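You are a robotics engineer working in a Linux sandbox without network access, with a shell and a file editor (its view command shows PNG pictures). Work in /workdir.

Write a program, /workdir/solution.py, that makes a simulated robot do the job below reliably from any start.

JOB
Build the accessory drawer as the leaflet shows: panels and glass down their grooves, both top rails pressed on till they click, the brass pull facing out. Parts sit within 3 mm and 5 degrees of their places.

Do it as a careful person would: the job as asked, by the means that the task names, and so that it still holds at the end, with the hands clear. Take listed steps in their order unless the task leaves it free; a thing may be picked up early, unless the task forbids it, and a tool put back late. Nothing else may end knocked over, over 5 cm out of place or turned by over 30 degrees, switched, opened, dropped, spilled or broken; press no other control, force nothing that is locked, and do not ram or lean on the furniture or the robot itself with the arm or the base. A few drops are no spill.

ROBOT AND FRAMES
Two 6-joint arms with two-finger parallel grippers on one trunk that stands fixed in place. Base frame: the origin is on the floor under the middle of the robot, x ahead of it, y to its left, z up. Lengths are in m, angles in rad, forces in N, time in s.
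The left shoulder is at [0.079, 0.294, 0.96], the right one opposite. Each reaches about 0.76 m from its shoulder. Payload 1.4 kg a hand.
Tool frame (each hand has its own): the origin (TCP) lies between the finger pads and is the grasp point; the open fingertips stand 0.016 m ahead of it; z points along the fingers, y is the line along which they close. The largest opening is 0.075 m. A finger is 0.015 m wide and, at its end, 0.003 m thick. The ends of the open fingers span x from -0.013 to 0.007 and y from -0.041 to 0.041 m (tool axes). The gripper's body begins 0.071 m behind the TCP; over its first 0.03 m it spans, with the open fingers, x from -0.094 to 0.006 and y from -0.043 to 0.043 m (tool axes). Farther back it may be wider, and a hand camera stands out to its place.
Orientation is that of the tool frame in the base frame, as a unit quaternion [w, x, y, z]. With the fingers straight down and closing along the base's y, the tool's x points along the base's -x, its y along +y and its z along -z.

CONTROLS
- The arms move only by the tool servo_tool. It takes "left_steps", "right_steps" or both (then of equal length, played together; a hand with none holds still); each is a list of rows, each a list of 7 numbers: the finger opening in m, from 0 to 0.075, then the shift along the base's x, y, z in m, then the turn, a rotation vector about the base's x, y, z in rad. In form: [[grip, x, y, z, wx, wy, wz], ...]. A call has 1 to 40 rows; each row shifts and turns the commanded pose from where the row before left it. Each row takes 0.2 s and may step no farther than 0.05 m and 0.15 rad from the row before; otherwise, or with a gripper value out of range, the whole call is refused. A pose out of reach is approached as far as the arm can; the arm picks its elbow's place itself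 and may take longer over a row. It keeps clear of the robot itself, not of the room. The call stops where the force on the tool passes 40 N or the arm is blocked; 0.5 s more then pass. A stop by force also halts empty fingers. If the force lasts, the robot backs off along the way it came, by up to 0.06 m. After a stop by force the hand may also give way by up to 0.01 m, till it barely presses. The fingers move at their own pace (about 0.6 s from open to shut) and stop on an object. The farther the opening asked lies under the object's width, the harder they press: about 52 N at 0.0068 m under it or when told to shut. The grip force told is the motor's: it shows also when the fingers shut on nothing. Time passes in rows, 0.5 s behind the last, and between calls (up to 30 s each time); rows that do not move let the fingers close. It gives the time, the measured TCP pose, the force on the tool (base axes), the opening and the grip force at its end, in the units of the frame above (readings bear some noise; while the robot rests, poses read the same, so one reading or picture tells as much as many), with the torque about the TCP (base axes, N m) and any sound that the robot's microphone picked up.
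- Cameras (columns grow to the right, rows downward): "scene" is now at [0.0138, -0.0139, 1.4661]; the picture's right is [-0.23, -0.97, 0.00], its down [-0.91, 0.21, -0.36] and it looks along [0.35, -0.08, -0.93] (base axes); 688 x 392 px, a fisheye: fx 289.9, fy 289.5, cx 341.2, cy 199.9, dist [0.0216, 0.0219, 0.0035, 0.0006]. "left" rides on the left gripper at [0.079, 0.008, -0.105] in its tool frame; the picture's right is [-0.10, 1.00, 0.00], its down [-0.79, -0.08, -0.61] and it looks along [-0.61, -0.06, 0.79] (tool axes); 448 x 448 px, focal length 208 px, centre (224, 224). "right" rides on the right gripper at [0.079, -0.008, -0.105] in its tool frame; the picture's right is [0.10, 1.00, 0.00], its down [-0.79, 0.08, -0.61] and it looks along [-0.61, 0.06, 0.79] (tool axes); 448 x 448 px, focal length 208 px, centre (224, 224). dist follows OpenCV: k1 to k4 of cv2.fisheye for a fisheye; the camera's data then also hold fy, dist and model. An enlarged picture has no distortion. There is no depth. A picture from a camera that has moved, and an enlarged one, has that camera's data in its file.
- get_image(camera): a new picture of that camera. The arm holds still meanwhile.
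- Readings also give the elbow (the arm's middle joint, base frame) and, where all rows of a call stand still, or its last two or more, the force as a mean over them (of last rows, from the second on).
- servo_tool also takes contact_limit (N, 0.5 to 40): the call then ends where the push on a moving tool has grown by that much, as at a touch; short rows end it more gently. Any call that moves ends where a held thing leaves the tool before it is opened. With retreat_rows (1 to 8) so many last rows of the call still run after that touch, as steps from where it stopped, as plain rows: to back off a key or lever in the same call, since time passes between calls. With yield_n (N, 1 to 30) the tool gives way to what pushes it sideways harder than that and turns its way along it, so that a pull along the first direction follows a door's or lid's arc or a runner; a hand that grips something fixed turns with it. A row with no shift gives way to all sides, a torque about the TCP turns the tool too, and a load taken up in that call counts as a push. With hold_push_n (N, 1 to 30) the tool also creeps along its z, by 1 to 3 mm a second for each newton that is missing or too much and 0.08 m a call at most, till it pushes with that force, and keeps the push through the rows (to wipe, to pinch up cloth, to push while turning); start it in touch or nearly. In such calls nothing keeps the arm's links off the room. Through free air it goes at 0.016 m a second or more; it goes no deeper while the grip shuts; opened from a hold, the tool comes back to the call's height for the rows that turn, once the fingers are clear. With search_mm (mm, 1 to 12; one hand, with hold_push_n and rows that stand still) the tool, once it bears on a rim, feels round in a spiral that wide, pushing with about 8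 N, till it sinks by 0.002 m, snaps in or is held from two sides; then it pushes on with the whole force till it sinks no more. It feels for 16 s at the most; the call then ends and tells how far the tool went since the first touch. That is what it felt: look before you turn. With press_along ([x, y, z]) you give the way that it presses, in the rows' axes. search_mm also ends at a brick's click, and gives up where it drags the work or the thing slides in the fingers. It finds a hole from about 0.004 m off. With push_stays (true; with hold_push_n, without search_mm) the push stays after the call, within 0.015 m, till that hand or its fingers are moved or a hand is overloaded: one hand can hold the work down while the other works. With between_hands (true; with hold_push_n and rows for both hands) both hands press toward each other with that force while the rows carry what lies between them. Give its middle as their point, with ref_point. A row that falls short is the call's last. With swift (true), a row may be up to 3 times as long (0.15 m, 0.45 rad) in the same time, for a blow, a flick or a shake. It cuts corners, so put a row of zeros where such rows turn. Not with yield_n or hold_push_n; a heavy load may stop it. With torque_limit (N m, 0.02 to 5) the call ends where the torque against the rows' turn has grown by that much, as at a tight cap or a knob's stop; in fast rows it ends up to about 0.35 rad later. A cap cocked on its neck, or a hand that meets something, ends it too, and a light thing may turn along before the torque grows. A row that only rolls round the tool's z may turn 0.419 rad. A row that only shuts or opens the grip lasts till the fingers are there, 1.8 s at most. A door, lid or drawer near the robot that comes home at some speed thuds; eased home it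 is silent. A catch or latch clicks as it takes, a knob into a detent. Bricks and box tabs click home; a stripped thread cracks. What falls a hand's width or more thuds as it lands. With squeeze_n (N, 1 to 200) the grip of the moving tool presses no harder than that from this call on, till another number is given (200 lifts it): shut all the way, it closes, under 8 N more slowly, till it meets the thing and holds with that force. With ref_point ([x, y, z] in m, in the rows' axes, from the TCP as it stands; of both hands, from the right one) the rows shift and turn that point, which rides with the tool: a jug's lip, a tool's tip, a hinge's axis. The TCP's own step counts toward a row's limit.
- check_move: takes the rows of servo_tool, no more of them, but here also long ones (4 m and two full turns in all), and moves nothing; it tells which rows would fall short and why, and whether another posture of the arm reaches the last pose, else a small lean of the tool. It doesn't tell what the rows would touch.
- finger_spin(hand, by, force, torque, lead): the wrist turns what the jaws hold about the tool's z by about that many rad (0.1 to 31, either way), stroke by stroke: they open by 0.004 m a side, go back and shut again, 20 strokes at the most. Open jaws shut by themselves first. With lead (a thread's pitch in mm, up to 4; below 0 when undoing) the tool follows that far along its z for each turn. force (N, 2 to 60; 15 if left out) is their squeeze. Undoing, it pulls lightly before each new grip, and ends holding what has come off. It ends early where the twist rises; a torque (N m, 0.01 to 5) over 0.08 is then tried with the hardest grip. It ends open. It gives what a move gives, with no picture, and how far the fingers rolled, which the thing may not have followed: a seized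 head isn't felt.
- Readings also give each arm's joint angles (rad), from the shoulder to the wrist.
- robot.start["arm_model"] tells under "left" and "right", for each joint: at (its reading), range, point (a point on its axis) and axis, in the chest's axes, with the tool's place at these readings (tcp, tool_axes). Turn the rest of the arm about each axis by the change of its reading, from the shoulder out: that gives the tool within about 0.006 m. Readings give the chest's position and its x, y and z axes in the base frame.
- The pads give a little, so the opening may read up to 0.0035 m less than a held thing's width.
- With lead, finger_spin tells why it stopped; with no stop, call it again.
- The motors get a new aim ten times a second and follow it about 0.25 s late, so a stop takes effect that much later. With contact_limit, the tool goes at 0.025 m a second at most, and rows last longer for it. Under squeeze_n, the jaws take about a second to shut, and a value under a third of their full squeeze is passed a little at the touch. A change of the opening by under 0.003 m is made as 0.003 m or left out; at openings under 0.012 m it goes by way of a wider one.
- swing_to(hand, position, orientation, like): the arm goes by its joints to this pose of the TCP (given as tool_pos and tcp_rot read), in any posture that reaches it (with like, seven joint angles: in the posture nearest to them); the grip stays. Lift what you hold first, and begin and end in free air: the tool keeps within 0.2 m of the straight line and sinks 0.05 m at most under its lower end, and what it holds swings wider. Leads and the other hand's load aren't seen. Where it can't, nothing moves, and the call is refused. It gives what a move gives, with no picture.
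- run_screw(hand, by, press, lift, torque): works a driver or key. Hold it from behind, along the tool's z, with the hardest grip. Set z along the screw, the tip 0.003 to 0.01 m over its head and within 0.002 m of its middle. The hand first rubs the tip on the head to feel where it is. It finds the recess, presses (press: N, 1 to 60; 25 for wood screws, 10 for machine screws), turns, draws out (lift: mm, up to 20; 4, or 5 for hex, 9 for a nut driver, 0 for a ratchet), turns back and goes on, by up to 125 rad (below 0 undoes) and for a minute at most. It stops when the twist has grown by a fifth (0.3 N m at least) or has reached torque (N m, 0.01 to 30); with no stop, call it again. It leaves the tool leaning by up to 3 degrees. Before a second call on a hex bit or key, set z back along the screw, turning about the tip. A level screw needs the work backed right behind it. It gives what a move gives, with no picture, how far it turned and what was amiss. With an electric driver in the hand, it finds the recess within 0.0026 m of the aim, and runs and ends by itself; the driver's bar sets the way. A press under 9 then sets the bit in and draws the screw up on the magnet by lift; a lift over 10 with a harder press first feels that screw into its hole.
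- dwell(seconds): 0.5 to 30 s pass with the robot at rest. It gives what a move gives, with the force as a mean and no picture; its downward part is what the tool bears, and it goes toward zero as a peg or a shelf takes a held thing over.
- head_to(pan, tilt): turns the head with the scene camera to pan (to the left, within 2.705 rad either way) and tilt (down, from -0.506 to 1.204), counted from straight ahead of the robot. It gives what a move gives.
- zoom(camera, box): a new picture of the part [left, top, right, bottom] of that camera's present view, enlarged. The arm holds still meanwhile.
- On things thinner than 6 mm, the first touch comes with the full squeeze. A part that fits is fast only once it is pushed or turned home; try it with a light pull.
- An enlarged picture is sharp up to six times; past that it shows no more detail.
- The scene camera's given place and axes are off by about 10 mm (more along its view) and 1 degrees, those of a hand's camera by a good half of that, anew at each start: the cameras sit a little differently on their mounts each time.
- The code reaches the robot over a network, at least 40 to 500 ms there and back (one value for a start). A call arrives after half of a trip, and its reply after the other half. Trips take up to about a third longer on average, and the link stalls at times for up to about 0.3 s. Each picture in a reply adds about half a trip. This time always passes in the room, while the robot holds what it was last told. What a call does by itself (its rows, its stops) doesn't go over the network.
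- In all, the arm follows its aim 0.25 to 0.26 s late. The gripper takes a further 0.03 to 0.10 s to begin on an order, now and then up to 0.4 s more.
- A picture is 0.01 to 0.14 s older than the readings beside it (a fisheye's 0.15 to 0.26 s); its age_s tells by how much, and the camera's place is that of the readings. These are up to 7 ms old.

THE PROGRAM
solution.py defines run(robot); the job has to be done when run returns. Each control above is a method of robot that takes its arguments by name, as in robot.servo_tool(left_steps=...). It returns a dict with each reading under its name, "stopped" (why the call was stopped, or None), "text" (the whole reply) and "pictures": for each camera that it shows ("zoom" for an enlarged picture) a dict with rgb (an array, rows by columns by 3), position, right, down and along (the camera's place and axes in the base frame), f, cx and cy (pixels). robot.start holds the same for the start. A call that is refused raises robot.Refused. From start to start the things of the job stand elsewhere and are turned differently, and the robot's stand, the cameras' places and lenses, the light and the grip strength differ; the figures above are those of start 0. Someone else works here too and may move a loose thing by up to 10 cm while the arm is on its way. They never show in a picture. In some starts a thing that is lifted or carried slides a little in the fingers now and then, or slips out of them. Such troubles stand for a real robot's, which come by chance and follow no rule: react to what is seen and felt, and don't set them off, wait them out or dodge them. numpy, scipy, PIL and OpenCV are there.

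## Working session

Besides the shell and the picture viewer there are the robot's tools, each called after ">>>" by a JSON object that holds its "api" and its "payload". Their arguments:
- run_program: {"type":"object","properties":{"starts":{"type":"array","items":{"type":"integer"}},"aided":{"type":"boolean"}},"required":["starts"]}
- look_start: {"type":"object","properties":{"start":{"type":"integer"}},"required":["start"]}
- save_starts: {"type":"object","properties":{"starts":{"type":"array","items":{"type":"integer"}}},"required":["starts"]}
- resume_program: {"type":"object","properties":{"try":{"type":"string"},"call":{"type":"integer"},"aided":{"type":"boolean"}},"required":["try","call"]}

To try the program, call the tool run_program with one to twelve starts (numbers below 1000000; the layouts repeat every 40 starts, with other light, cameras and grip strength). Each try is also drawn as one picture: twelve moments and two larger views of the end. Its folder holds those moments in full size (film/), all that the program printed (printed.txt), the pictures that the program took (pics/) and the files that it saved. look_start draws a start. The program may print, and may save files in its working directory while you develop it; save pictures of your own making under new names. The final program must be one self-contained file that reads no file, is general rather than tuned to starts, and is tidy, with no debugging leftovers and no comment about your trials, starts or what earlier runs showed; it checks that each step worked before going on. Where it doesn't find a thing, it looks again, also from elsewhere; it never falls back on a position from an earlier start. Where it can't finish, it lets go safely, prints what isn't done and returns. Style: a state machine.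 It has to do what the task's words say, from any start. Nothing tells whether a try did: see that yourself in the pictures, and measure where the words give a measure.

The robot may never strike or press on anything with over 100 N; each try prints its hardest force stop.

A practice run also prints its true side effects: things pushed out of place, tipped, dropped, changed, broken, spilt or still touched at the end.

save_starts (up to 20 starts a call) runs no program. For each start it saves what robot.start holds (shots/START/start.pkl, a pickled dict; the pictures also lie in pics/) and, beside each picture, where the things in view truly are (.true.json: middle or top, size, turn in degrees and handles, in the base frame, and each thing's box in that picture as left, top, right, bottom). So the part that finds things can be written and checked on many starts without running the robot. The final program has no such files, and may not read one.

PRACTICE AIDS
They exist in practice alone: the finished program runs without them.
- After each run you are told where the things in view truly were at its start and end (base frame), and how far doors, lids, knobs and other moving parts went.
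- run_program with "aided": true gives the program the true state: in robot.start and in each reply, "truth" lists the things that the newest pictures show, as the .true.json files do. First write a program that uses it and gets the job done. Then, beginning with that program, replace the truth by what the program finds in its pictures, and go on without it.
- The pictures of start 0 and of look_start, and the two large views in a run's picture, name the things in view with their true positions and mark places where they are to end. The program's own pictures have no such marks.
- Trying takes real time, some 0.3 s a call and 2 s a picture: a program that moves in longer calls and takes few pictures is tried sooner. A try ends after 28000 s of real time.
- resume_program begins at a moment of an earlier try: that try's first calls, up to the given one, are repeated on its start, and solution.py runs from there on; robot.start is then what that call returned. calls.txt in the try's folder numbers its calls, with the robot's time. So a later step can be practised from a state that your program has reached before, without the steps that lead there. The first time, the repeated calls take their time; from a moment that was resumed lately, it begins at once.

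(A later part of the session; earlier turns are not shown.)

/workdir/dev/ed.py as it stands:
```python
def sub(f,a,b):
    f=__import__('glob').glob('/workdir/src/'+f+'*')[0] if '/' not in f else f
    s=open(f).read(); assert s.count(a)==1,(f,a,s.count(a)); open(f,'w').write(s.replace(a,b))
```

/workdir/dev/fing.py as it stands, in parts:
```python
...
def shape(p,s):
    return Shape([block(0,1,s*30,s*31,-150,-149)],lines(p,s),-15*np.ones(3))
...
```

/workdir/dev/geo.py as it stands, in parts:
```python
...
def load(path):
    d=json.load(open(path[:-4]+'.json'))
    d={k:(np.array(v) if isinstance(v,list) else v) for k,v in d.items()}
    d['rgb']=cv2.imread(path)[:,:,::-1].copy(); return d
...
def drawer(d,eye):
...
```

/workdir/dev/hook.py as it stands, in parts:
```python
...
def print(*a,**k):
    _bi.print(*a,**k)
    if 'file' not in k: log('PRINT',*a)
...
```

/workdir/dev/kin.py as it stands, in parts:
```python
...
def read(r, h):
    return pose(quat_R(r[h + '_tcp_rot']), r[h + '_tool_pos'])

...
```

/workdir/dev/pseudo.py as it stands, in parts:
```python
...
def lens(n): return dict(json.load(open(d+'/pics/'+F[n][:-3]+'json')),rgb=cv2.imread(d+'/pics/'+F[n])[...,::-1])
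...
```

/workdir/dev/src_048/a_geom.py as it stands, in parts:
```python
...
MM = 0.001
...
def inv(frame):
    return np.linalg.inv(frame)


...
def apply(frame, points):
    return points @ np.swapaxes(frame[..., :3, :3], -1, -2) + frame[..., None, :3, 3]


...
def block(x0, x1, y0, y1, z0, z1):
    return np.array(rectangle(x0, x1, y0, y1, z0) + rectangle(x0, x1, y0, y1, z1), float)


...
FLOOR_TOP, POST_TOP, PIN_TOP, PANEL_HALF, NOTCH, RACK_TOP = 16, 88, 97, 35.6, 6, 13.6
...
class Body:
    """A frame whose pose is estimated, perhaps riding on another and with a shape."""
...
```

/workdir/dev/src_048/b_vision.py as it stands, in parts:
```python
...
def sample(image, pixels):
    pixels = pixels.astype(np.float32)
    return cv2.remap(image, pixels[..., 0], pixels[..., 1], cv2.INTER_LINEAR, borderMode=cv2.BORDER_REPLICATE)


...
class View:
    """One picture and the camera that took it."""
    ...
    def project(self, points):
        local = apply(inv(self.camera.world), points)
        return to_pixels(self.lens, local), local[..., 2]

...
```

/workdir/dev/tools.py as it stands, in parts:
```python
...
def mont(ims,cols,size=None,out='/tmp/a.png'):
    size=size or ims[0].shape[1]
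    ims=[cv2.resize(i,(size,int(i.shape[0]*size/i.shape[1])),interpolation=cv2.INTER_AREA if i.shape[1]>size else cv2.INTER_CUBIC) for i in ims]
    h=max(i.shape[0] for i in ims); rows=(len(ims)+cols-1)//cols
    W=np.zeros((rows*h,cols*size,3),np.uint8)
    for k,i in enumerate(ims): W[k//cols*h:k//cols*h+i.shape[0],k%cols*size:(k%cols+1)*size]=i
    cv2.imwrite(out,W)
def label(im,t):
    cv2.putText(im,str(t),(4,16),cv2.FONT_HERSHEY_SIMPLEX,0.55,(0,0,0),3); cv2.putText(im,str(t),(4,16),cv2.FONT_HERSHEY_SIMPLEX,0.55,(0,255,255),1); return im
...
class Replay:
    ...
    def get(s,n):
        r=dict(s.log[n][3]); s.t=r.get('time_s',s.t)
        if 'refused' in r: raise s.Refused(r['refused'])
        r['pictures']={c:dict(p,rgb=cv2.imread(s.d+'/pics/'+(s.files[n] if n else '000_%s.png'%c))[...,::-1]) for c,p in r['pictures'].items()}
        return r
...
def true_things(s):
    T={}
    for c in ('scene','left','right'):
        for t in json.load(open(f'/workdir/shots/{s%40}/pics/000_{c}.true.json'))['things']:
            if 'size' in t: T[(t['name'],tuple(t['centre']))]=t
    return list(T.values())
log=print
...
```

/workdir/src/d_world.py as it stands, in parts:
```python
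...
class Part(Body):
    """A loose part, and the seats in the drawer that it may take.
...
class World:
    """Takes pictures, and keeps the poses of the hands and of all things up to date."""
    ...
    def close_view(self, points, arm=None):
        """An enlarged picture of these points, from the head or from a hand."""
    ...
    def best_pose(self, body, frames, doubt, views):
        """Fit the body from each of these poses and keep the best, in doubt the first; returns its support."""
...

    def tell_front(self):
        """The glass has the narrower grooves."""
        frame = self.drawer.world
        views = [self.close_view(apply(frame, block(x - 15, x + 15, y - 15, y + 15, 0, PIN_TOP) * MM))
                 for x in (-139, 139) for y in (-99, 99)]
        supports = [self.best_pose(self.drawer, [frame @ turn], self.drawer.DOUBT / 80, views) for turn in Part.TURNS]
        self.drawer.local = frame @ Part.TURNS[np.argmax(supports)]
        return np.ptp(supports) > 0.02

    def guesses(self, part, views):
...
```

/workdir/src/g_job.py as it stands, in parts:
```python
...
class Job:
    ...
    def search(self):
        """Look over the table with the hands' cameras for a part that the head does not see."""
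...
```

```bash
cd /workdir && cat src/e_move.py; cat dev/plate.py; cat dev/tools.py | head -60; cat dev/mk
```

```text
# ---------------------------------------------------------------- moving

class Trouble(Exception):
    """A step did not go as expected."""


class Mover:
    """Moves one arm at a time, to poses that are meant truly and not as read."""

    def __init__(self, world):
        self.world = world

    def send(self, arm, rows):
        for first in range(0, len(rows), 40):
            batch = rows[first:first + 40]
            reply = self.world.robot.servo_tool(**{arm.name + '_steps': batch})
            self.world.update(reply)
            for row in batch:
                arm.aim = pose(rot(row[4:]) @ arm.aim[:3, :3], arm.aim[:3, 3] + row[1:4])
            if reply['stopped']:
                arm.aim = arm.tool
                raise Trouble('the %s arm was stopped: %s' % (arm.name, reply['stopped']))

    def set_grip(self, arm, opening):
        arm.grip = min(opening, WIDEST)
        self.send(arm, [[float(arm.grip), 0, 0, 0, 0, 0, 0]] * 2)

    def straight(self, arm, tool, speed=0.06):
        if (arm.tool - arm.aim)[2, 3] > 0.035 and tool[2, 3] < arm.hand.world[2, 3]:
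            raise Trouble('the %s hand is held up' % arm.name)
        self.send(arm, rows_through([arm.tool, arm.tool_at(arm.within_reach(tool))], arm.grip, speed))

    def rise(self, arm, height, speed=0.06):
        self.straight(arm, raised(arm.hand.world, height), speed)

    def lift_clear(self, arm):
        """Raise the load straight out of whatever stands around it."""
        heights = np.arange(0.035, 0.12, 0.02)
        free = clearance(arm.load.hull + heights[:, None, None] * [0, 0, 1], self.world.obstacles(arm.hand))
        self.rise(arm, heights[np.minimum(free, 0.008).argmax()])

    def draw_in(self, arm):
        """Bring a load from the table's edge in over the board while it is still low."""
        board = self.world.board.world
        lacking = -0.09 - (inv(board) @ arm.load.world)[1, 3]
        for inward, aside in product(np.arange(min(lacking, 0.1), 0.025, -0.02), (0, 0.04, -0.04, 0.08, -0.08)):
            tools = np.array([shift(*board[:3, :2] @ [aside, inward] * share) @ arm.hand.world for share in np.linspace(0.2, 1, 9)])
            if arm.strain(tools[-1]) < 6 and clearance(apply(tools, arm.laden_hull), self.world.obstacles(arm.hand)).min() > 0.012:
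                return self.straight(arm, tools[-1])

    def let_go(self, arm, opening, along_fingers=False):
        """Open the fingers and draw them away."""
        self.relax(arm)
        if arm.load:
            arm.load.attach(None)
        arm.load = None
        self.set_grip(arm, opening)
        above = drawn_back(arm.hand.world, 0.055, along_fingers)
        self.straight(arm, above)
        if not near(above, arm.hand.world, 10, 12):
            self.straight(arm, above)
        arm.aim = arm.tool

    def relax(self, arm):
        """Take back what the soft arm was told beyond what it touches."""
        if not near(arm.aim, arm.tool, 1, 2):
            self.send(arm, rows_through([arm.aim, arm.tool], arm.grip, 0.06))

    def press(self, arm, force):
        """Push the load straight down with this force."""
        aim = arm.wound_up(arm.load.world[:3, 3], [0, 0, -force])
        self.send(arm, rows_through([arm.aim, aim], arm.grip, 0.03))

    def sweep(self, arm, stops):
        """Readings along a path that is straight in the joints between these stops."""
        return [arm.tool_at(a + (b - a) * share) for a, b in chain(stops)
                for share in np.linspace(0, 1, int(abs(b - a).max() / 0.04) + 2)]

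    def lifted(self, arm, angles, height):
        """Stops on the way straight up from these joint angles, until the tool is at this height."""
        tool = arm.tool_at(angles)
        rises = np.arange(height - tool[2, 3], 0, -0.04)[::-1]
        return [angles] + [arm.nearest_angles(raised(tool, rise)) for rise in rises]

    def route(self, arm, angles):
        """Rows that lead to these joint angles over whatever lies between, or None."""
        points = arm.laden_hull
        obstacles = self.world.obstacles(arm.hand) + self.world.other(arm).bodies
        best = (-np.inf, None)
        for height in BOARD_TOP + np.array([0, 0.08, 0.12, 0.15, 0.18, 0.21, 0.24, 0.28, 0.32]):
            path = self.sweep(arm, self.lifted(arm, arm.angles, height) + self.lifted(arm, angles, height)[::-1])
            truly = np.array([tool @ arm.correction(tool) for tool in path])
            spots = apply(truly, points)
            free = clearance(spots, obstacles)
            wanted = np.min([free[end] + 0.2 * norm((spots - spots[end])[..., :2]).max(1) for end in (0, -1)], 0)
            spare = (free - np.minimum(wanted - 0.004, 0.025)).min()
            if spare > best[0] and free.min() > min(0.004, free[0], free[-1]) - 0.003:
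                best = spare, path
            if best[0] >= 0:
                break
        return best[1] and rows_through([arm.tool] + best[1][1:], arm.grip, 0.15 if arm.load else 0.2)

    def can_travel(self, arm, tool):
        """Whether there is a way to this pose on which the robot does not meet itself."""
        rows = self.route(arm, arm.within_reach(tool))
        return rows and 'would meet' not in self.world.robot.check_move(**{arm.name + '_steps': rows[:40]})['text']

    def travel_to(self, arm, angles):
        rows = self.route(arm, angles)
        if not rows:
            raise Trouble('the %s arm has no free way' % arm.name)
        self.send(arm, rows)
        arm.aim = arm.tool

    def travel(self, arm, tool):
        self.travel_to(arm, arm.within_reach(tool))

    def park(self, arm):
        if not arm.parked:
            self.travel_to(arm, arm.rest_angles)

    def park_both(self, first):
        """Park the arms, this one first unless the other is in its way."""
        if not (first.parked or self.route(first, first.rest_angles)):
            first = self.world.other(first)
        self.park(first)
        self.park(self.world.other(first))


# replays the survey of each run, saves rectified strips of both long rims
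exec(open('/workdir/dev/tools.py').read())
out={}
for d in sys.argv[2:]:
    ns={}; exec(compile(open(d+'/solution.py').read().split('import functools as _ft')[0],'s','exec'),ns)
    R=Replay(d); J=ns['Job'](R); w=J.world; V=[]
    ov=w.overview
    w.overview=lambda: (V.append(ov()),V[-1])[1]
    try: J.wake(); J.survey()
    except Exception as e: print(d,'err',repr(e)); continue
    out[d]=dict(lens=[v.lens for v in V[-1]],head=w.head.world,drawer=w.drawer.world)
pickle.dump(out,open(sys.argv[1],'wb'))
import glob,pickle,json,time,sys,os
import numpy as np,cv2
os.system("rm -f /tmp/a.png")
np.set_printoptions(precision=3,suppress=True,linewidth=170)
for f in sorted(glob.glob('/workdir/src/*.py')): exec(compile(open(f).read(),f,'exec'))
def overlay(view,bodies,scenery=None,k=1,step=5):
    im=np.asarray(view.lens['rgb'])[...,::-1].copy()
    if k!=1: im=cv2.resize(im,None,fx=k,fy=k,interpolation=cv2.INTER_CUBIC)
    cols=[(0,0,255),(0,200,0),(255,0,255),(255,100,0),(0,140,255),(200,200,0)]
    for i,b in enumerate(bodies):
        if not len(b.shape.points): continue
        p,px,n=view.edge_points(b,scenery or bodies,step/k,5000)
        for u,v in (px+.5)*k-.5: cv2.circle(im,(int(round(u*4)),int(round(v*4))),3,cols[i%6],-1,cv2.LINE_AA,2)
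    return im
def mont(ims,cols,size=None,out='/tmp/a.png'):
    size=size or ims[0].shape[1]
    ims=[cv2.resize(i,(size,int(i.shape[0]*size/i.shape[1])),interpolation=cv2.INTER_AREA if i.shape[1]>size else cv2.INTER_CUBIC) for i in ims]
    h=max(i.shape[0] for i in ims); rows=(len(ims)+cols-1)//cols
    W=np.zeros((rows*h,cols*size,3),np.uint8)
    for k,i in enumerate(ims): W[k//cols*h:k//cols*h+i.shape[0],k%cols*size:(k%cols+1)*size]=i
    cv2.imwrite(out,W)
def label(im,t):
    cv2.putText(im,str(t),(4,16),cv2.FONT_HERSHEY_SIMPLEX,0.55,(0,0,0),3); cv2.putText(im,str(t),(4,16),cv2.FONT_HERSHEY_SIMPLEX,0.55,(0,255,255),1); return im
def show(T):
    e=Rotation.from_matrix(T[:3,:3]).as_euler('ZYX',degrees=True)
    return '(%.1f %.1f %.1f | y%.1f p%.1f r%.1f)'%(*T[:3,3]*1000,*e)
def tw(T):
    t=to_twist(T); return '[%.2f %.2f %.2f deg %.1f %.1f %.1f mm]'%(*t[:3]/DEG,*t[3:]/MM)
def sd(c):
    t=np.sqrt(np.diag(c)); return '<%.2f %.2f %.2f deg %.2f %.2f %.2f mm>'%(*t[:3]/DEG,*t[3:]/MM)
def load_log(d):
    out=[]; f=open(d+'/log.pkl','rb')
    while True:
        try: out.append(pickle.load(f))
        except EOFError: return out
class EndOfLog(BaseException): pass
class Replay:
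    class Refused(Exception): pass
    def __init__(s,d):
        s.d=d; s.log=load_log(d); s.n=0; s.t=0
        fs=sorted((f for f in os.listdir(d+'/pics') if f.endswith('png') and not f.startswith('000')),key=lambda f:int(f.split('_')[0]))
        s.files=dict(zip([e[0] for e in s.log[1:] if e[3].get('pictures')],fs)); s.start=s.get(0)
    def get(s,n):
        r=dict(s.log[n][3]); s.t=r.get('time_s',s.t)
        if 'refused' in r: raise s.Refused(r['refused'])
        r['pictures']={c:dict(p,rgb=cv2.imread(s.d+'/pics/'+(s.files[n] if n else '000_%s.png'%c))[...,::-1]) for c,p in r['pictures'].items()}
        return r
    def __getattr__(s,name):
        def call(**a):
            s.n+=1
            if s.n>=len(s.log) or s.log[s.n][1]!=name: raise EndOfLog((s.n,name))
            return s.get(s.n)
        return call
def true_things(s):
    T={}
    for c in ('scene','left','right'):
        for t in json.load(open(f'/workdir/shots/{s%40}/pics/000_{c}.true.json'))['things']:
            if 'size' in t: T[(t['name'],tuple(t['centre']))]=t
    return list(T.values())
log=print
#!/bin/sh
cd /workdir; cat src/*.py dev/rec.py dev/hook.py $@ > solution.py; python3 -m pyflakes solution.py 2>/dev/null; python3 -c "import runpy; runpy.run_path('solution.py')"
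```

```bash
cd /workdir && export OMP_NUM_THREADS=1; cat dev/pics.py | head -20; head -c 2500 runs/049_start179/dbg.txt; ls runs/049_start179/pics | head -30; grep -n "tell_front\|front" dev/hook.py
```

```text
exec(open('/workdir/dev/tools.py').read())
d=sys.argv[1]; R=Replay(d)
ims=[]
for n in map(int,sys.argv[4:]):
    ims.append(label(cv2.imread(d+'/pics/'+R.files[n]),n))
mont(ims,int(sys.argv[2]),int(sys.argv[3]))
0 0s WAKE
4 8s SURVEY
   8 best drawer floor 0.87 (506.5 -108.1 748.0 | y-74.0 p-0.0 r0.0)
   9 best back panel 0.78 (475.7 -397.3 783.6 | y-1.0 p-0.1 r-0.1)
   10 best first side panel 0.95 (514.4 98.5 783.6 | y-0.9 p0.0 r-0.0)
   11 best second side panel 0.95 (515.1 163.3 783.6 | y-0.9 p-0.0 r-0.0)
   12 best glass pane 0.96 (476.7 -332.0 783.6 | y-1.0 p-0.1 r-0.3)
   16 best drawer floor 0.84 (506.8 -107.8 748.0 | y-74.0 p-0.0 r0.0)
   16 best drawer floor 0.78 (506.2 -107.9 748.0 | y106.1 p0.0 r-0.0)
16 9s LOOK_ROUND
   19 best drawer floor 0.86 (506.6 -108.1 748.0 | y-74.0 p-0.0 r0.0)
   20 best back panel 0.78 (475.8 -397.2 783.6 | y-1.0 p-0.1 r-0.1)
   21 best first side panel 0.94 (514.4 98.3 783.6 | y-0.9 p0.0 r-0.0)
   22 best second side panel 0.92 (515.2 163.1 783.6 | y-0.9 p0.0 r-0.0)
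   23 best glass pane 0.96 (476.8 -331.9 783.6 | y-1.0 p-0.1 r-0.3)
   24 best first top rail 0.98 (427.2 -475.7 757.5 | y156.7 p-3.3 r3.1)
   25 best second top rail 0.98 (552.0 303.1 755.0 | y33.2 p-0.0 r-1.5)
   26 best brass pull 0.81 (378.1 123.4 755.7 | y58.3 p1.1 r17.4)
   26 best brass pull 0.81 (378.1 123.4 755.6 | y58.3 p1.2 r17.4)
26 9s PLAN
TASK drawer floor right to board take (139.0 -99.0 76.0 | y-0.0 p0.0 r180.0) goal (0.0 -50.0 0.0 | y-43.0 p0.0 r0.0) (17,)
26 9s APPROACH
   28 obs r[5.0 0.3 -1.4|-5.5 -10.7 -5.0] M 80 T 79 d[-0.0 0.0 0.1|-0.5 -1.8 -0.0]
29 38s DESCEND
   31 obs r[5.0 0.2 -1.4|-6.4 -11.0 -4.2] M 76 T 89 d[-0.0 0.0 -0.0|0.1 0.1 0.0]
   33 obs r[5.5 0.2 -1.4|-6.5 -11.7 -3.5] M 83 T 88 d[0.0 0.0 -0.0|0.6 1.2 0.0]
33 42s GRASP
   grip 0.0218
34 44s DRAG
   37 best drawer floor 0.63 (491.9 -115.2 748.0 | y-76.3 p-0.0 r0.0)
   40 best drawer floor 0.63 (455.5 -114.1 748.0 | y-74.2 p-0.0 r0.0)
   43 best drawer floor 0.63 (430.5 -113.8 748.0 | y-73.6 p-0.0 r0.0)
   46 best drawer floor 0.92 (417.4 -110.6 748.0 | y-82.1 p-0.0 r0.0)
   49 best drawer floor 0.90 (423.9 -103.2 748.0 | y-94.9 p-0.0 r0.0)
   52 best drawer floor 0.91 (429.9 -112.9 748.0 | y-109.1 p-0.0 r0.0)
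   55 best drawer floor 0.91 (430.6 -118.4 748.0 | y-122.8 p-0.0 r0.0)
   58 best drawer floor 0.84 (428.0 -119.8 748.0 | y-135.1 p-0.0 r0.0)
59 81s RELEASE
   grip 0.0419
62 86s LOOK_ROUND
   66 best drawer floor 0.86 (428.1 -119.8 748.0 | y-135.2 p-0.0 r0.0)
   67 best back panel 0.85 (475.6 -397.1 783.6 | y-1.0 p-0.1 r-0.2)
   68 best first side panel 0.93 (514.2 98.3 783.5 | y-0.9 p0.1 r-0.0)
   69 best second side panel 0.98 (515.2 163.2 783.5 | y-0.9 p0.1 r-0.0)
   7000_left.json
000_left.png
000_right.json
000_right.png
000_scene.json
000_scene.png
001_zoom.json
001_zoom.png
003_zoom.json
003_zoom.png
007_zoom.json
007_zoom.png
008_zoom.json
008_zoom.png
009_zoom.json
009_zoom.png
010_zoom.json
010_zoom.png
011_zoom.json
011_zoom.png
012_zoom.json
012_zoom.png
013_zoom.json
013_zoom.png
014_zoom.json
014_zoom.png
015_zoom.json
015_zoom.png
016_zoom.json
016_zoom.png
```

View /workdir/start0/pics/000_scene.png

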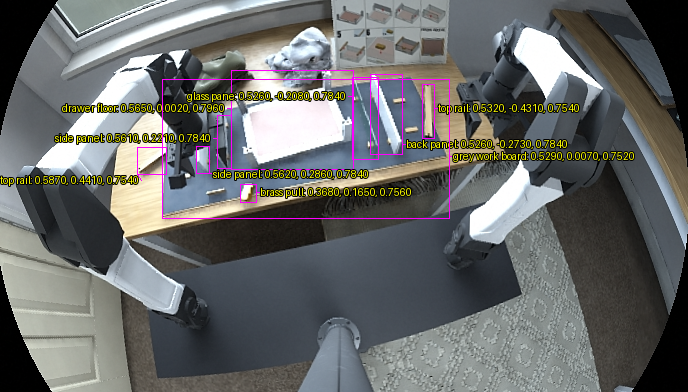

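```bash
cd /workdir && export OMP_NUM_THREADS=1; python3 dev/pics.py runs/049_start179 3 440 8 13 14 15 16 27
```

```text
Traceback (most recent call last):
  File "/workdir/dev/pics.py", line 5, in <module>
    ims.append(label(cv2.imread(d+'/pics/'+R.files[n]),n))
                                           ~~~~~~~^^^
KeyError: 27
```

View /tmp/a.png

```text
The path /tmp/a.png does not exist. Please provide a valid path.
```

```bash
cd /workdir && export OMP_NUM_THREADS=1; python3 dev/pics.py runs/049_start179 3 440 8 13 14 15 16 28
```

```text
(no output)
```

View /tmp/a.png

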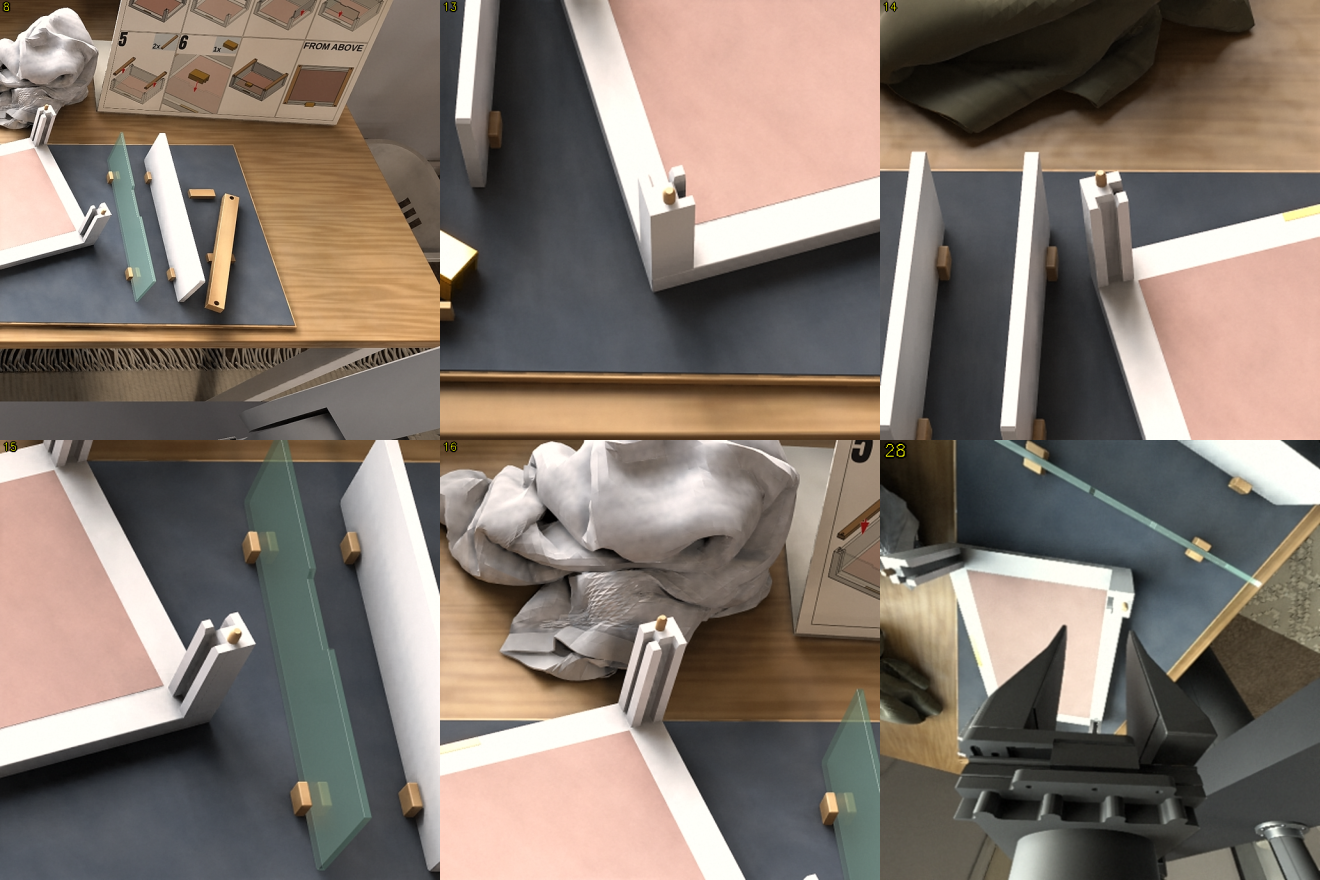

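```bash
cd /workdir && export OMP_NUM_THREADS=1; cat > /tmp/t.py <<'E'
exec(open('/workdir/dev/tools.py').read())
for s in range(40):
    try:
        T=true_things(s)
    except Exception as e: print(s,e); continue
    for t in T:
        if t['name']=='drawer floor': print(s,t['centre'],t.get('turn'),end=' | '); break
print()
D={**pickle.load(open('/tmp/p1.pkl','rb')),**pickle.load(open('/tmp/p2.pkl','rb'))}
ims=[]
for d,e in D.items():
    head=Body(frame=e['head']); views=[View(l,head) for l in e['lens']]
    eye=apply(inv(e['drawer']),e['head'][None,:3,3])[0]
    sy=np.sign(eye[1])
    g=np.stack(np.meshgrid(np.arange(-60,60,.5)*-sy,[110*sy],np.arange(20,-4,-.5),indexing='ij'),-1)[:,0].transpose(1,0,2)*MM
    P=apply(e['drawer'],g)
    best=max(views,key=lambda v:np.minimum(v.project(P)[0],v.size-v.project(P)[0]).min())
    im=sample(np.asarray(best.lens['rgb'],np.float32),best.project(P)[0])[...,::-1].astype(np.uint8).copy()
    im=np.vstack([np.zeros((20,im.shape[1],3),np.uint8),im])
    ims.append(label(im,'%s %s %.0f %.0f'%(d[-3:],'F' if sy<0 else 'B',eye[0]*1000,abs(eye[1])*1000-110)))
mont(ims,5,240)
E
python3 /tmp/t.py
```

```text
0 [0.565, 0.002, 0.796] None | 1 [0.478, -0.057, 0.796] None | 2 [0.423, -0.042, 0.796] None | 3 [0.425, -0.141, 0.796] None | 4 [0.389, -0.028, 0.796] None | 5 [0.429, -0.092, 0.796] None | 6 [0.54, -0.123, 0.796] None | 7 [0.455, -0.059, 0.796] None | 8 [0.396, -0.02, 0.796] None | 9 [0.41, -0.123, 0.796] None | 10 [0.367, 0.0, 0.796] None | 11 [0.425, -0.19, 0.796] None | 12 [0.473, -0.058, 0.796] None | 13 [0.455, 0.066, 0.796] None | 14 [0.468, -0.217, 0.796] None | 15 [0.494, -0.112, 0.796] None | 16 [0.493, -0.163, 0.796] None | 17 [0.416, -0.13, 0.796] None | 18 [0.46, -0.16, 0.796] None | 19 [0.497, -0.111, 0.796] None | 20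 [0.432, -0.065, 0.796] None | 21 [0.496, -0.225, 0.796] None | 22 [0.434, -0.01, 0.796] None | 23 [0.495, -0.009, 0.796] None | 24 [0.418, -0.06, 0.796] None | 25 [0.565, 0.006, 0.796] None | 26 [0.38, -0.172, 0.796] None | 27 [0.518, -0.14, 0.796] None | 28 [0.485, -0.07, 0.796] None | 29 [0.474, -0.106, 0.796] None | 30 [0.37, -0.1, 0.796] None | 31 [0.537, -0.079, 0.796] None | 32 [0.565, 0.099, 0.796] None | 33 [0.475, -0.073, 0.796] None | 34 [0.422, -0.106, 0.796] None | 35 [0.519, 0.052, 0.796] None | 36 [0.477, -0.025, 0.796] None | 37 [0.569, -0.041, 0.796] None | 38 [0.403, -0.041, 0.796] None | 39 [0.418, -0.138, 0.796] None | 
```

View /tmp/a.png

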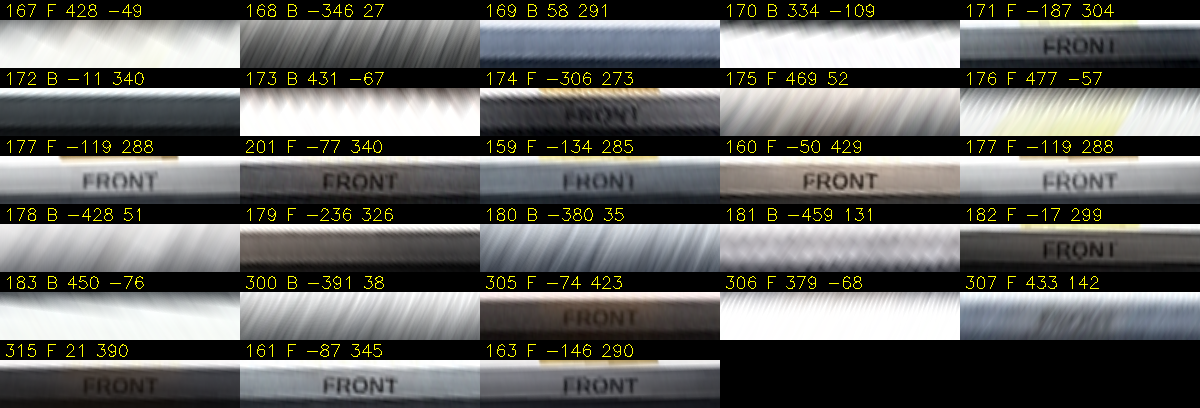

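```bash
cd /workdir && export OMP_NUM_THREADS=1; cat > /tmp/t.py <<'E'
import glob,re,numpy as np
rows=[]
for f in sorted(glob.glob('runs/0[345]*/dbg.txt')):
    L=open(f).read().split('\n')
    k=[i for i,l in enumerate(L) if l.endswith('LOOK_ROUND')]
    if not k or k[0]<3: continue
    a,b=L[k[0]-2],L[k[0]-1]
    m=[re.search(r'best drawer floor ([\d.]+) \(([-\d.]+) ([-\d.]+) [-\d.]+ \| y([-\d.]+)',x) for x in (a,b)]
    if not all(m): continue
    s=[float(x.group(1)) for x in m]; x,y,yaw=[float(m[int(np.argmax(s))].group(i)) for i in (2,3,4)]
    d=np.array([14-x,-14-y]); c,sn=np.cos(np.radians(yaw)),np.sin(np.radians(yaw))
    ey=-sn*d[0]+c*d[1]
    rows.append((abs(ey)-110,f.split('/')[1][-3:],ey,abs(s[0]-s[1]),sum(l.endswith('SURVEY') for l in L[:k[0]])))
rows.sort()
print(' '.join('%.0f:%s:%.2f'%(r[0],'F' if r[2]<0 else 'B',r[3]) for r in rows))
E
python3 /tmp/t.py
```

```text
-96:B:0.05 -95:B:0.05 -93:F:0.06 -88:F:0.06 -88:F:0.06 -85:B:0.05 -84:F:0.04 -76:F:0.06 -75:F:0.06 -71:F:0.06 -65:F:0.05 -63:B:0.04 -62:F:0.06 -59:B:0.05 -55:B:0.06 -55:F:0.07 -53:B:0.05 -48:B:0.05 -31:B:0.04 -25:B:0.06 -24:B:0.05 -17:B:0.06 -1:B:0.06 -0:B:0.05 0:B:0.05 0:B:0.05 17:B:0.05 20:B:0.06 23:B:0.05 24:B:0.04 24:B:0.06 29:B:0.05 34:B:0.07 40:F:0.05 41:F:0.06 42:B:0.05 44:F:0.06 46:B:0.05 78:F:0.05 89:F:0.06 120:B:0.05 123:B:0.05 136:F:0.07 145:F:0.06 252:F:0.04 256:F:0.05 256:F:0.06 279:F:0.06 285:F:0.05 288:F:0.04 293:F:0.04 294:F:0.07 294:F:0.05 296:F:0.03 296:F:0.09 296:F:0.05 297:F:0.06 298:F:0.08 299:F:0.07 303:F:0.08 303:B:0.06 304:B:0.06 305:F:0.08 307:F:0.06 307:F:0.06 309:F:0.08 309:F:0.05 309:F:0.06 309:F:0.05 310:F:0.05 314:F:0.06 320:F:0.08 322:B:0.06 335:B:0.05 335:B:0.05 338:F:0.06 346:F:0.05 347:F:0.07 351:F:0.05 352:F:0.06 353:B:0.06 353:F:0.06 353:F:0.06 354:F:0.05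 355:B:0.03 355:F:0.07 355:F:0.07 355:F:0.04 358:F:0.06 399:F:0.05 405:F:0.04 408:F:0.03 408:F:0.03 409:F:0.03 414:F:0.06 423:F:0.06 435:F:0.06 437:F:0.10 441:F:0.06 444:B:0.07 445:F:0.11 445:F:0.04 460:B:0.04
```

```bash
cd /workdir && export OMP_NUM_THREADS=1; cat > /tmp/t.py <<'E'
exec(open('/workdir/dev/tools.py').read())
D={**pickle.load(open('/tmp/p1.pkl','rb')),**pickle.load(open('/tmp/p2.pkl','rb'))}
def patch(view,frame,xs,ys,zs):
    grid=np.stack(np.meshgrid(xs,ys,zs),-1).squeeze()*MM
    return sample(view.image,view.project(apply(frame,grid))[0])
def word(w,h):
    im=np.zeros((60,220),np.uint8); cv2.putText(im,'FRONT',(5,50),cv2.FONT_HERSHEY_SIMPLEX,1.8,255,7)
    x,y,ww,hh=cv2.boundingRect(im)
    return cv2.GaussianBlur(np.pad(cv2.resize(np.float32(im[y:y+hh,x:x+ww]),(w,h),interpolation=cv2.INTER_AREA),((2,2),(8,8))),(0,0),1.2)
ims=[]
for d,e in D.items():
    head=Body(frame=e['head']); views=[View(l,head) for l in e['lens']]
    out=d[-3:]
    for turn in Part.TURNS:
        f=e['drawer']@turn
        eye=apply(inv(f),e['head'][None,:3,3])[0]
        P=apply(f,block(-60,60,-110,-100,0,16)*MM)
        v=max(views,key=lambda v:np.minimum(v.project(P)[0],v.size-v.project(P)[0]).min())
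        face=patch(v,f,np.arange(-27,27,.5),[-110],np.arange(15,0,-.5)).mean(2).T.copy()
        r=[-cv2.matchTemplate(face,word(w,h),cv2.TM_CCOEFF_NORMED).min() for w,h in((74,16),(76,18),(78,16),(72,18))]
        c=patch(v,f,np.arange(-59,60,2),np.arange(-109,-101),[16])
        y=np.log((c[...,1]+10)/(c[...,2]+10))
        pl=(np.median(y[:,17:43],1)-np.median(np.c_[y[:,:13],y[:,-13:]],1))
        out+='  | %4.0f text %s plate %.2f'%(-eye[1]*1000-110,' '.join('%.2f'%x for x in r),np.sort(pl)[-3:].mean())
        if -eye[1]>.25: ims.append(label(cv2.cvtColor(cv2.resize(cv2.normalize(face,None,0,255,cv2.NORM_MINMAX).astype(np.uint8),None,fx=3,fy=3),cv2.COLOR_GRAY2BGR),d[-3:]))
    print(out)
w=word(76,18); ims.append(cv2.cvtColor(cv2.resize(np.pad(255-w,((4,4),(8,8))).astype(np.uint8),None,fx=3,fy=3),cv2.COLOR_GRAY2BGR))
mont(ims,4,324)
E
python3 /tmp/t.py
```

```text
167  |  -49 text 0.21 0.19 0.20 0.21 plate 0.01  | -171 text 0.01 -0.00 0.00 0.01 plate 0.00
168  | -247 text 0.32 0.31 0.31 0.32 plate 0.85  |   27 text -0.07 -0.07 -0.05 -0.10 plate -0.00
169  | -511 text 0.21 0.19 0.22 0.19 plate 0.05  |  291 text 0.03 0.02 0.03 0.02 plate 0.00
170  | -111 text 0.11 0.07 0.11 0.08 plate 0.61  | -109 text 0.04 0.03 0.04 0.03 plate 0.00
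171  |  304 text 0.49 0.42 0.43 0.39 plate 0.29  | -524 text 0.21 0.14 0.15 0.22 plate 0.00
172  | -560 text 0.24 0.20 0.19 0.23 plate 0.00  |  340 text 0.07 0.06 0.07 0.05 plate 0.00
173  | -153 text 0.01 -0.01 -0.00 -0.00 plate 0.01  |  -67 text 0.10 0.09 0.09 0.10 plate 0.00
174  |  273 text 0.37 0.33 0.36 0.30 plate 0.69  | -493 text 0.07 0.03 0.09 0.05 plate 0.00
175  |   52 text -0.04 -0.06 -0.04 -0.05 plate 0.01  | -272 text 0.18 0.02 0.14 0.04 plate 0.00
176  |  -57 text 0.22 0.19 0.21 0.19 plate 0.27  | -163 text 0.04 0.03 0.04 0.03 plate 0.00
177  |  288 text 0.67 0.58 0.62 0.53 plate 0.72  | -508 text 0.07 0.06 0.11 0.04 plate 0.00
201  |  340 text 0.74 0.67 0.69 0.62 plate 0.04  | -560 text 0.17 0.14 0.21 0.12 plate 0.01
159  |  285 text 0.57 0.49 0.52 0.46 plate 0.68  | -505 text 0.31 0.34 0.34 0.27 plate 0.00
160  |  429 text 0.84 0.79 0.79 0.73 plate 0.03  | -649 text -0.00 -0.02 -0.01 0.08 plate -0.00
177  |  288 text 0.63 0.54 0.58 0.50 plate 0.71  | -508 text 0.23 0.19 0.26 0.19 plate 0.00
178  | -271 text 0.38 0.35 0.37 0.37 plate 0.47  |   51 text -0.04 -0.06 -0.05 -0.05 plate 0.00
179  |  326 text -0.06 -0.08 -0.07 -0.07 plate 0.00  | -546 text 0.31 0.27 0.30 0.29 plate 0.12
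180  | -255 text 0.32 0.30 0.31 0.31 plate 0.46  |   35 text -0.06 -0.08 -0.07 -0.07 plate 0.00
181  | -351 text 0.44 0.43 0.43 0.44 plate 0.66  |  131 text -0.17 -0.19 -0.16 -0.19 plate 0.00
182  |  299 text 0.60 0.53 0.55 0.48 plate 0.50  | -519 text 0.22 0.20 0.16 0.21 plate 0.00
183  | -144 text -0.00 -0.01 -0.00 -0.00 plate 0.01  |  -76 text 0.10 0.09 0.09 0.10 plate 0.00
300  | -258 text 0.36 0.34 0.34 0.35 plate 0.40  |   38 text -0.08 -0.09 -0.08 -0.10 plate 0.00
305  |  423 text 0.53 0.45 0.51 0.41 plate 0.02  | -643 text 0.17 0.07 0.11 0.11 plate 0.00
306  |  -68 text 0.10 0.10 0.10 0.10 plate 0.00  | -152 text -0.04 -0.05 -0.04 -0.04 plate 0.00
307  |  142 text 0.19 0.16 0.20 0.14 plate 0.00  | -362 text 0.06 -0.01 0.08 0.08 plate -0.00
315  |  390 text 0.58 0.50 0.54 0.45 plate 0.03  | -610 text 0.22 0.17 0.21 0.22 plate 0.00
161  |  345 text 0.78 0.71 0.73 0.66 plate 0.01  | -565 text 0.07 0.05 0.09 0.12 plate 0.01
163  |  290 text 0.66 0.57 0.61 0.52 plate 0.61  | -510 text 0.10 0.04 0.08 0.07 plate 0.00
```

View /tmp/a.png

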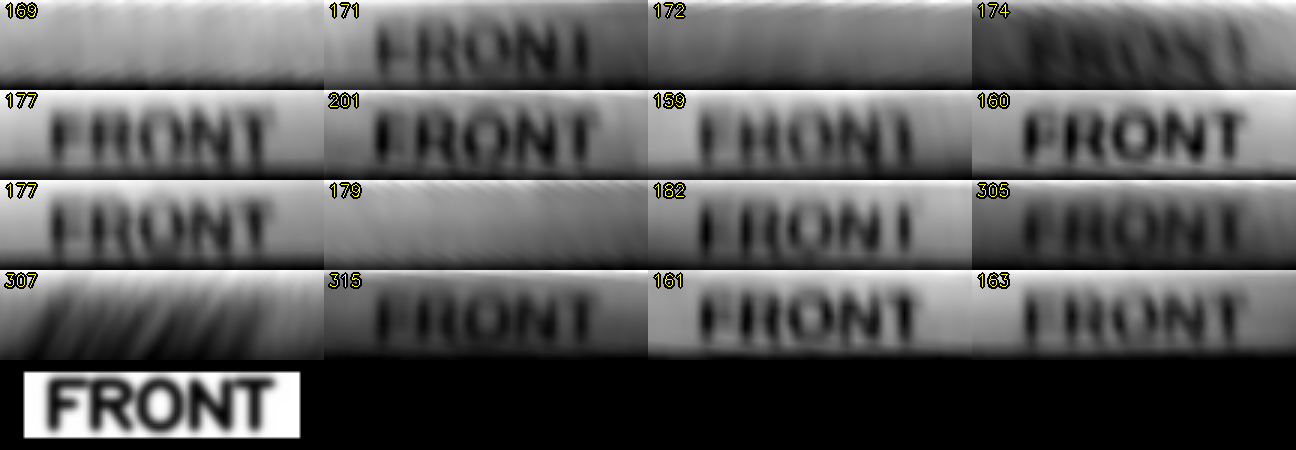

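```bash
cd /workdir && export OMP_NUM_THREADS=1; cat > /tmp/t.py <<'E'
exec(open('/workdir/dev/tools.py').read())
D={**pickle.load(open('/tmp/p1.pkl','rb')),**pickle.load(open('/tmp/p2.pkl','rb'))}
def patch(view,frame,xs,ys,zs):
    grid=np.stack(np.meshgrid(xs,ys,zs),-1).squeeze()*MM
    return sample(view.image,view.project(apply(frame,grid))[0])
def word(w,h):
    im=np.zeros((60,220),np.uint8); cv2.putText(im,'FRONT',(5,50),cv2.FONT_HERSHEY_SIMPLEX,1.8,255,7)
    x,y,ww,hh=cv2.boundingRect(im)
    return cv2.GaussianBlur(np.pad(cv2.resize(np.float32(im[y:y+hh,x:x+ww]),(w,h),interpolation=cv2.INTER_AREA),((0,0),(8,8))),(0,0),1.2)
for d,e in D.items():
    head=Body(frame=e['head']); views=[View(l,head) for l in e['lens']]
    for turn in Part.TURNS:
        f=e['drawer']@turn
        eye=apply(inv(f),e['head'][None,:3,3])[0]
        if -eye[1]<.2: continue
        P=apply(f,block(-60,60,-110,-100,0,16)*MM)
        v=max(views,key=lambda v:np.minimum(v.project(P)[0],v.size-v.project(P)[0]).min())
        face=patch(v,f,np.arange(-27,27,.5),[-110],np.arange(15,0,-.5)).mean(2).T.copy()
        face=np.log(face+10); face-=face.mean(1,keepdims=True)
        r=[-cv2.matchTemplate(face,word(w,h),cv2.TM_CCOEFF_NORMED).min() for w,h in((74,16),(72,16),(73,15),(72,14))]
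        g=np.log(patch(v,f,np.arange(-39.5,40,1),[-110],np.arange(5,12)).mean(2)+10)
        ink=np.r_[g[:18],g[-18:]].mean()-g[22:-22].mean()
        print(d[-3:],'%4.0f text %s ink %.2f'%(-eye[1]*1000-110,' '.join('%.2f'%x for x in r),ink))
E
python3 /tmp/t.py
```

```text
169  291 text 0.31 0.30 0.31 0.31 ink -0.00
171  304 text 0.68 0.62 0.64 0.63 ink 0.23
172  340 text 0.25 0.26 0.26 0.27 ink 0.01
174  273 text 0.49 0.46 0.48 0.47 ink 0.26
177  288 text 0.81 0.74 0.81 0.75 ink 0.22
201  340 text 0.84 0.76 0.83 0.77 ink 0.26
159  285 text 0.76 0.70 0.76 0.71 ink 0.22
160  429 text 0.85 0.77 0.82 0.78 ink 0.27
177  288 text 0.82 0.75 0.81 0.75 ink 0.21
179  326 text -0.09 -0.10 -0.09 -0.09 ink -0.03
181  131 text 0.03 0.06 0.07 0.09 ink -0.01
182  299 text 0.77 0.68 0.76 0.69 ink 0.24
305  423 text 0.85 0.78 0.81 0.78 ink 0.16
307  142 text 0.66 0.63 0.66 0.65 ink 0.09
315  390 text 0.87 0.79 0.83 0.79 ink 0.19
161  345 text 0.85 0.77 0.82 0.78 ink 0.28
163  290 text 0.81 0.73 0.78 0.74 ink 0.21
```

```bash
cd /workdir && export OMP_NUM_THREADS=1; cat > /tmp/e.py <<'E'
exec(open('dev/ed.py').read())
sub('d_','''    def tell_front(self):
        """The glass has the narrower grooves."""
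        frame = self.drawer.world
        views = [self.close_view(apply(frame, block(x - 15, x + 15, y - 15, y + 15, 0, PIN_TOP) * MM))
                 for x in (-139, 139) for y in (-99, 99)]
        supports = [self.best_pose(self.drawer, [frame @ turn], self.drawer.DOUBT / 80, views) for turn in Part.TURNS]
        self.drawer.local = frame @ Part.TURNS[np.argmax(supports)]
        return np.ptp(supports) > 0.02
''','''    def front_marks(self, frame):
        """How much speaks for this pose of the drawer: a brass plate on its front rim, and lettering below that."""
        view = self.close_view(apply(frame, block(-60, 60, -110, -100, 0, FLOOR_TOP) * MM))

        def against_flanks(half, ys, zs):
            xs = np.linspace(-2.2, 2.2, 89)
            points = np.array([list(product([x * half], ys, zs)) for x in xs]) * MM
            light = np.log(sample(view.image, view.project(apply(frame, points))[0]) + 10).mean(1)
            return light[abs(xs) < 1].mean(0) - light[abs(xs) > 1.25].mean(0)

        plate = against_flanks(26, range(-108, -103), [FLOOR_TOP]) @ [0, 1, -1]
        ink = -against_flanks(18, [-110], range(5, 12)).mean()
        faces_head = (inv(frame) @ self.head.world)[1, 3] < -0.3
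        return np.clip(25 * plate, 0, 3) + faces_head * np.clip(25 * ink - 2, -2, 2)

    def tell_front(self):
        """The front bears marks, and has the narrower grooves; returns whether that is plain to see."""
        frames = self.drawer.world @ Part.TURNS
        views = [self.close_view(apply(frames[0], block(x - 15, x + 15, y - 15, y + 15, 0, PIN_TOP) * MM))
                 for x in (-139, 139) for y in (-99, 99)]
        votes = [20 * self.best_pose(self.drawer, [frame], self.drawer.DOUBT / 80, views) + self.front_marks(frame)
                 for frame in frames]
        self.drawer.local = frames[np.argmax(votes)]
        return np.ptp(votes) > 0.5
''')
E
python3 /tmp/e.py; cat > /tmp/t.py <<'E'
exec(open('/workdir/dev/tools.py').read())
D={**pickle.load(open('/tmp/p1.pkl','rb')),**pickle.load(open('/tmp/p2.pkl','rb'))}
class W: pass
for d,e in D.items():
    w=W(); w.head=Body(frame=e['head']); views=[View(l,w.head) for l in e['lens']]
    w.close_view=lambda P:max(views,key=lambda v:np.minimum(v.project(P)[0],v.size-v.project(P)[0]).min())
    print(d[-3:],' '.join('%.1f'%World.front_marks(w,e['drawer']@t) for t in Part.TURNS),end=' | ')
E
python3 /tmp/t.py; echo; grep -n "TROUBLE\|slip\|HEARD\|RECOVER\|TASK" runs/049_start315/dbg.txt | cut -c1-170 | head -40; cat runs/049_start315/printed.txt | head -20
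```

```text
167 0.4 0.0 | 168 3.0 0.0 | 169 1.1 -2.0 | 170 3.0 0.0 | 171 5.0 0.0 | 172 0.0 -1.8 | 173 0.0 0.0 | 174 5.0 0.0 | 175 0.2 0.0 | 176 3.0 0.0 | 177 5.0 0.0 | 201 2.5 0.0 | 159 5.0 0.0 | 160 2.3 0.0 | 177 5.0 0.0 | 178 3.0 0.0 | 179 -2.0 2.9 | 180 3.0 0.0 | 181 3.0 0.0 | 182 5.0 0.0 | 183 0.1 0.0 | 300 3.0 0.0 | 305 2.1 0.0 | 306 0.0 0.0 | 307 0.0 0.0 | 315 2.3 0.0 | 161 2.1 0.0 | 163 5.0 0.0 | 
21:TASK drawer floor right to board take (140.9 -99.0 76.6 | y-0.0 p7.0 r180.0) goal (0.0 0.0 0.0 | y-37.6 p0.0 r0.0) (10,)
48:TASK back panel right to drawer floor take (-39.2 0.0 22.5 | y180.0 p35.0 r180.0) goal (0.0 99.0 51.6 | y180.0 p0.0 r0.0) ()
91:TASK first side panel left to drawer floor take (-20.7 0.0 23.1 | y180.0 p21.0 r180.0) goal (139.0 0.0 51.6 | y90.0 p0.0 r0.0) ()
139:TASK second side panel left to drawer floor take (-9.2 0.0 22.5 | y180.0 p35.0 r180.0) goal (-139.0 0.0 51.6 | y90.0 p0.0 r0.0) ()
180:TASK glass pane right to drawer floor take (-7.5 0.0 22.9 | y180.0 p28.0 r180.0) goal (0.0 -99.0 51.6 | y180.0 p0.0 r0.0) ()
192:243 436s RECOVER
280:310 564s RECOVER
365:372 669s RECOVER
406:TASK glass pane left to None take (-5.7 0.0 -22.7 | y0.0 p21.0 r0.0)
412:403 717s RECOVER
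432:TASK glass pane right to None take (45.1 0.0 -22.7 | y-180.0 p21.0 r0.0)
437:420 760s RECOVER
458:TASK glass pane right to None take (-46.8 0.0 -22.5 | y0.0 p28.0 r0.0)
464:439 799s RECOVER
484:TASK glass pane right to None take (-46.8 0.0 -22.5 | y0.0 p28.0 r0.0)
490:456 841s RECOVER
carry: the right arm was stopped: stopped in row 15 (right hand): the held thing left the tool; the commanded pose is now the measured one
search: the glass pane is not to be seen
search: the glass pane is not to be seen
plan: no hand can bring the glass pane to its place
approach: the glass pane is not where it was seen
plan: no hand can bring the glass pane to its place
plan: no hand can bring the glass pane to its place
Not done: glass pane, first top rail, second top rail, brass pull.
```

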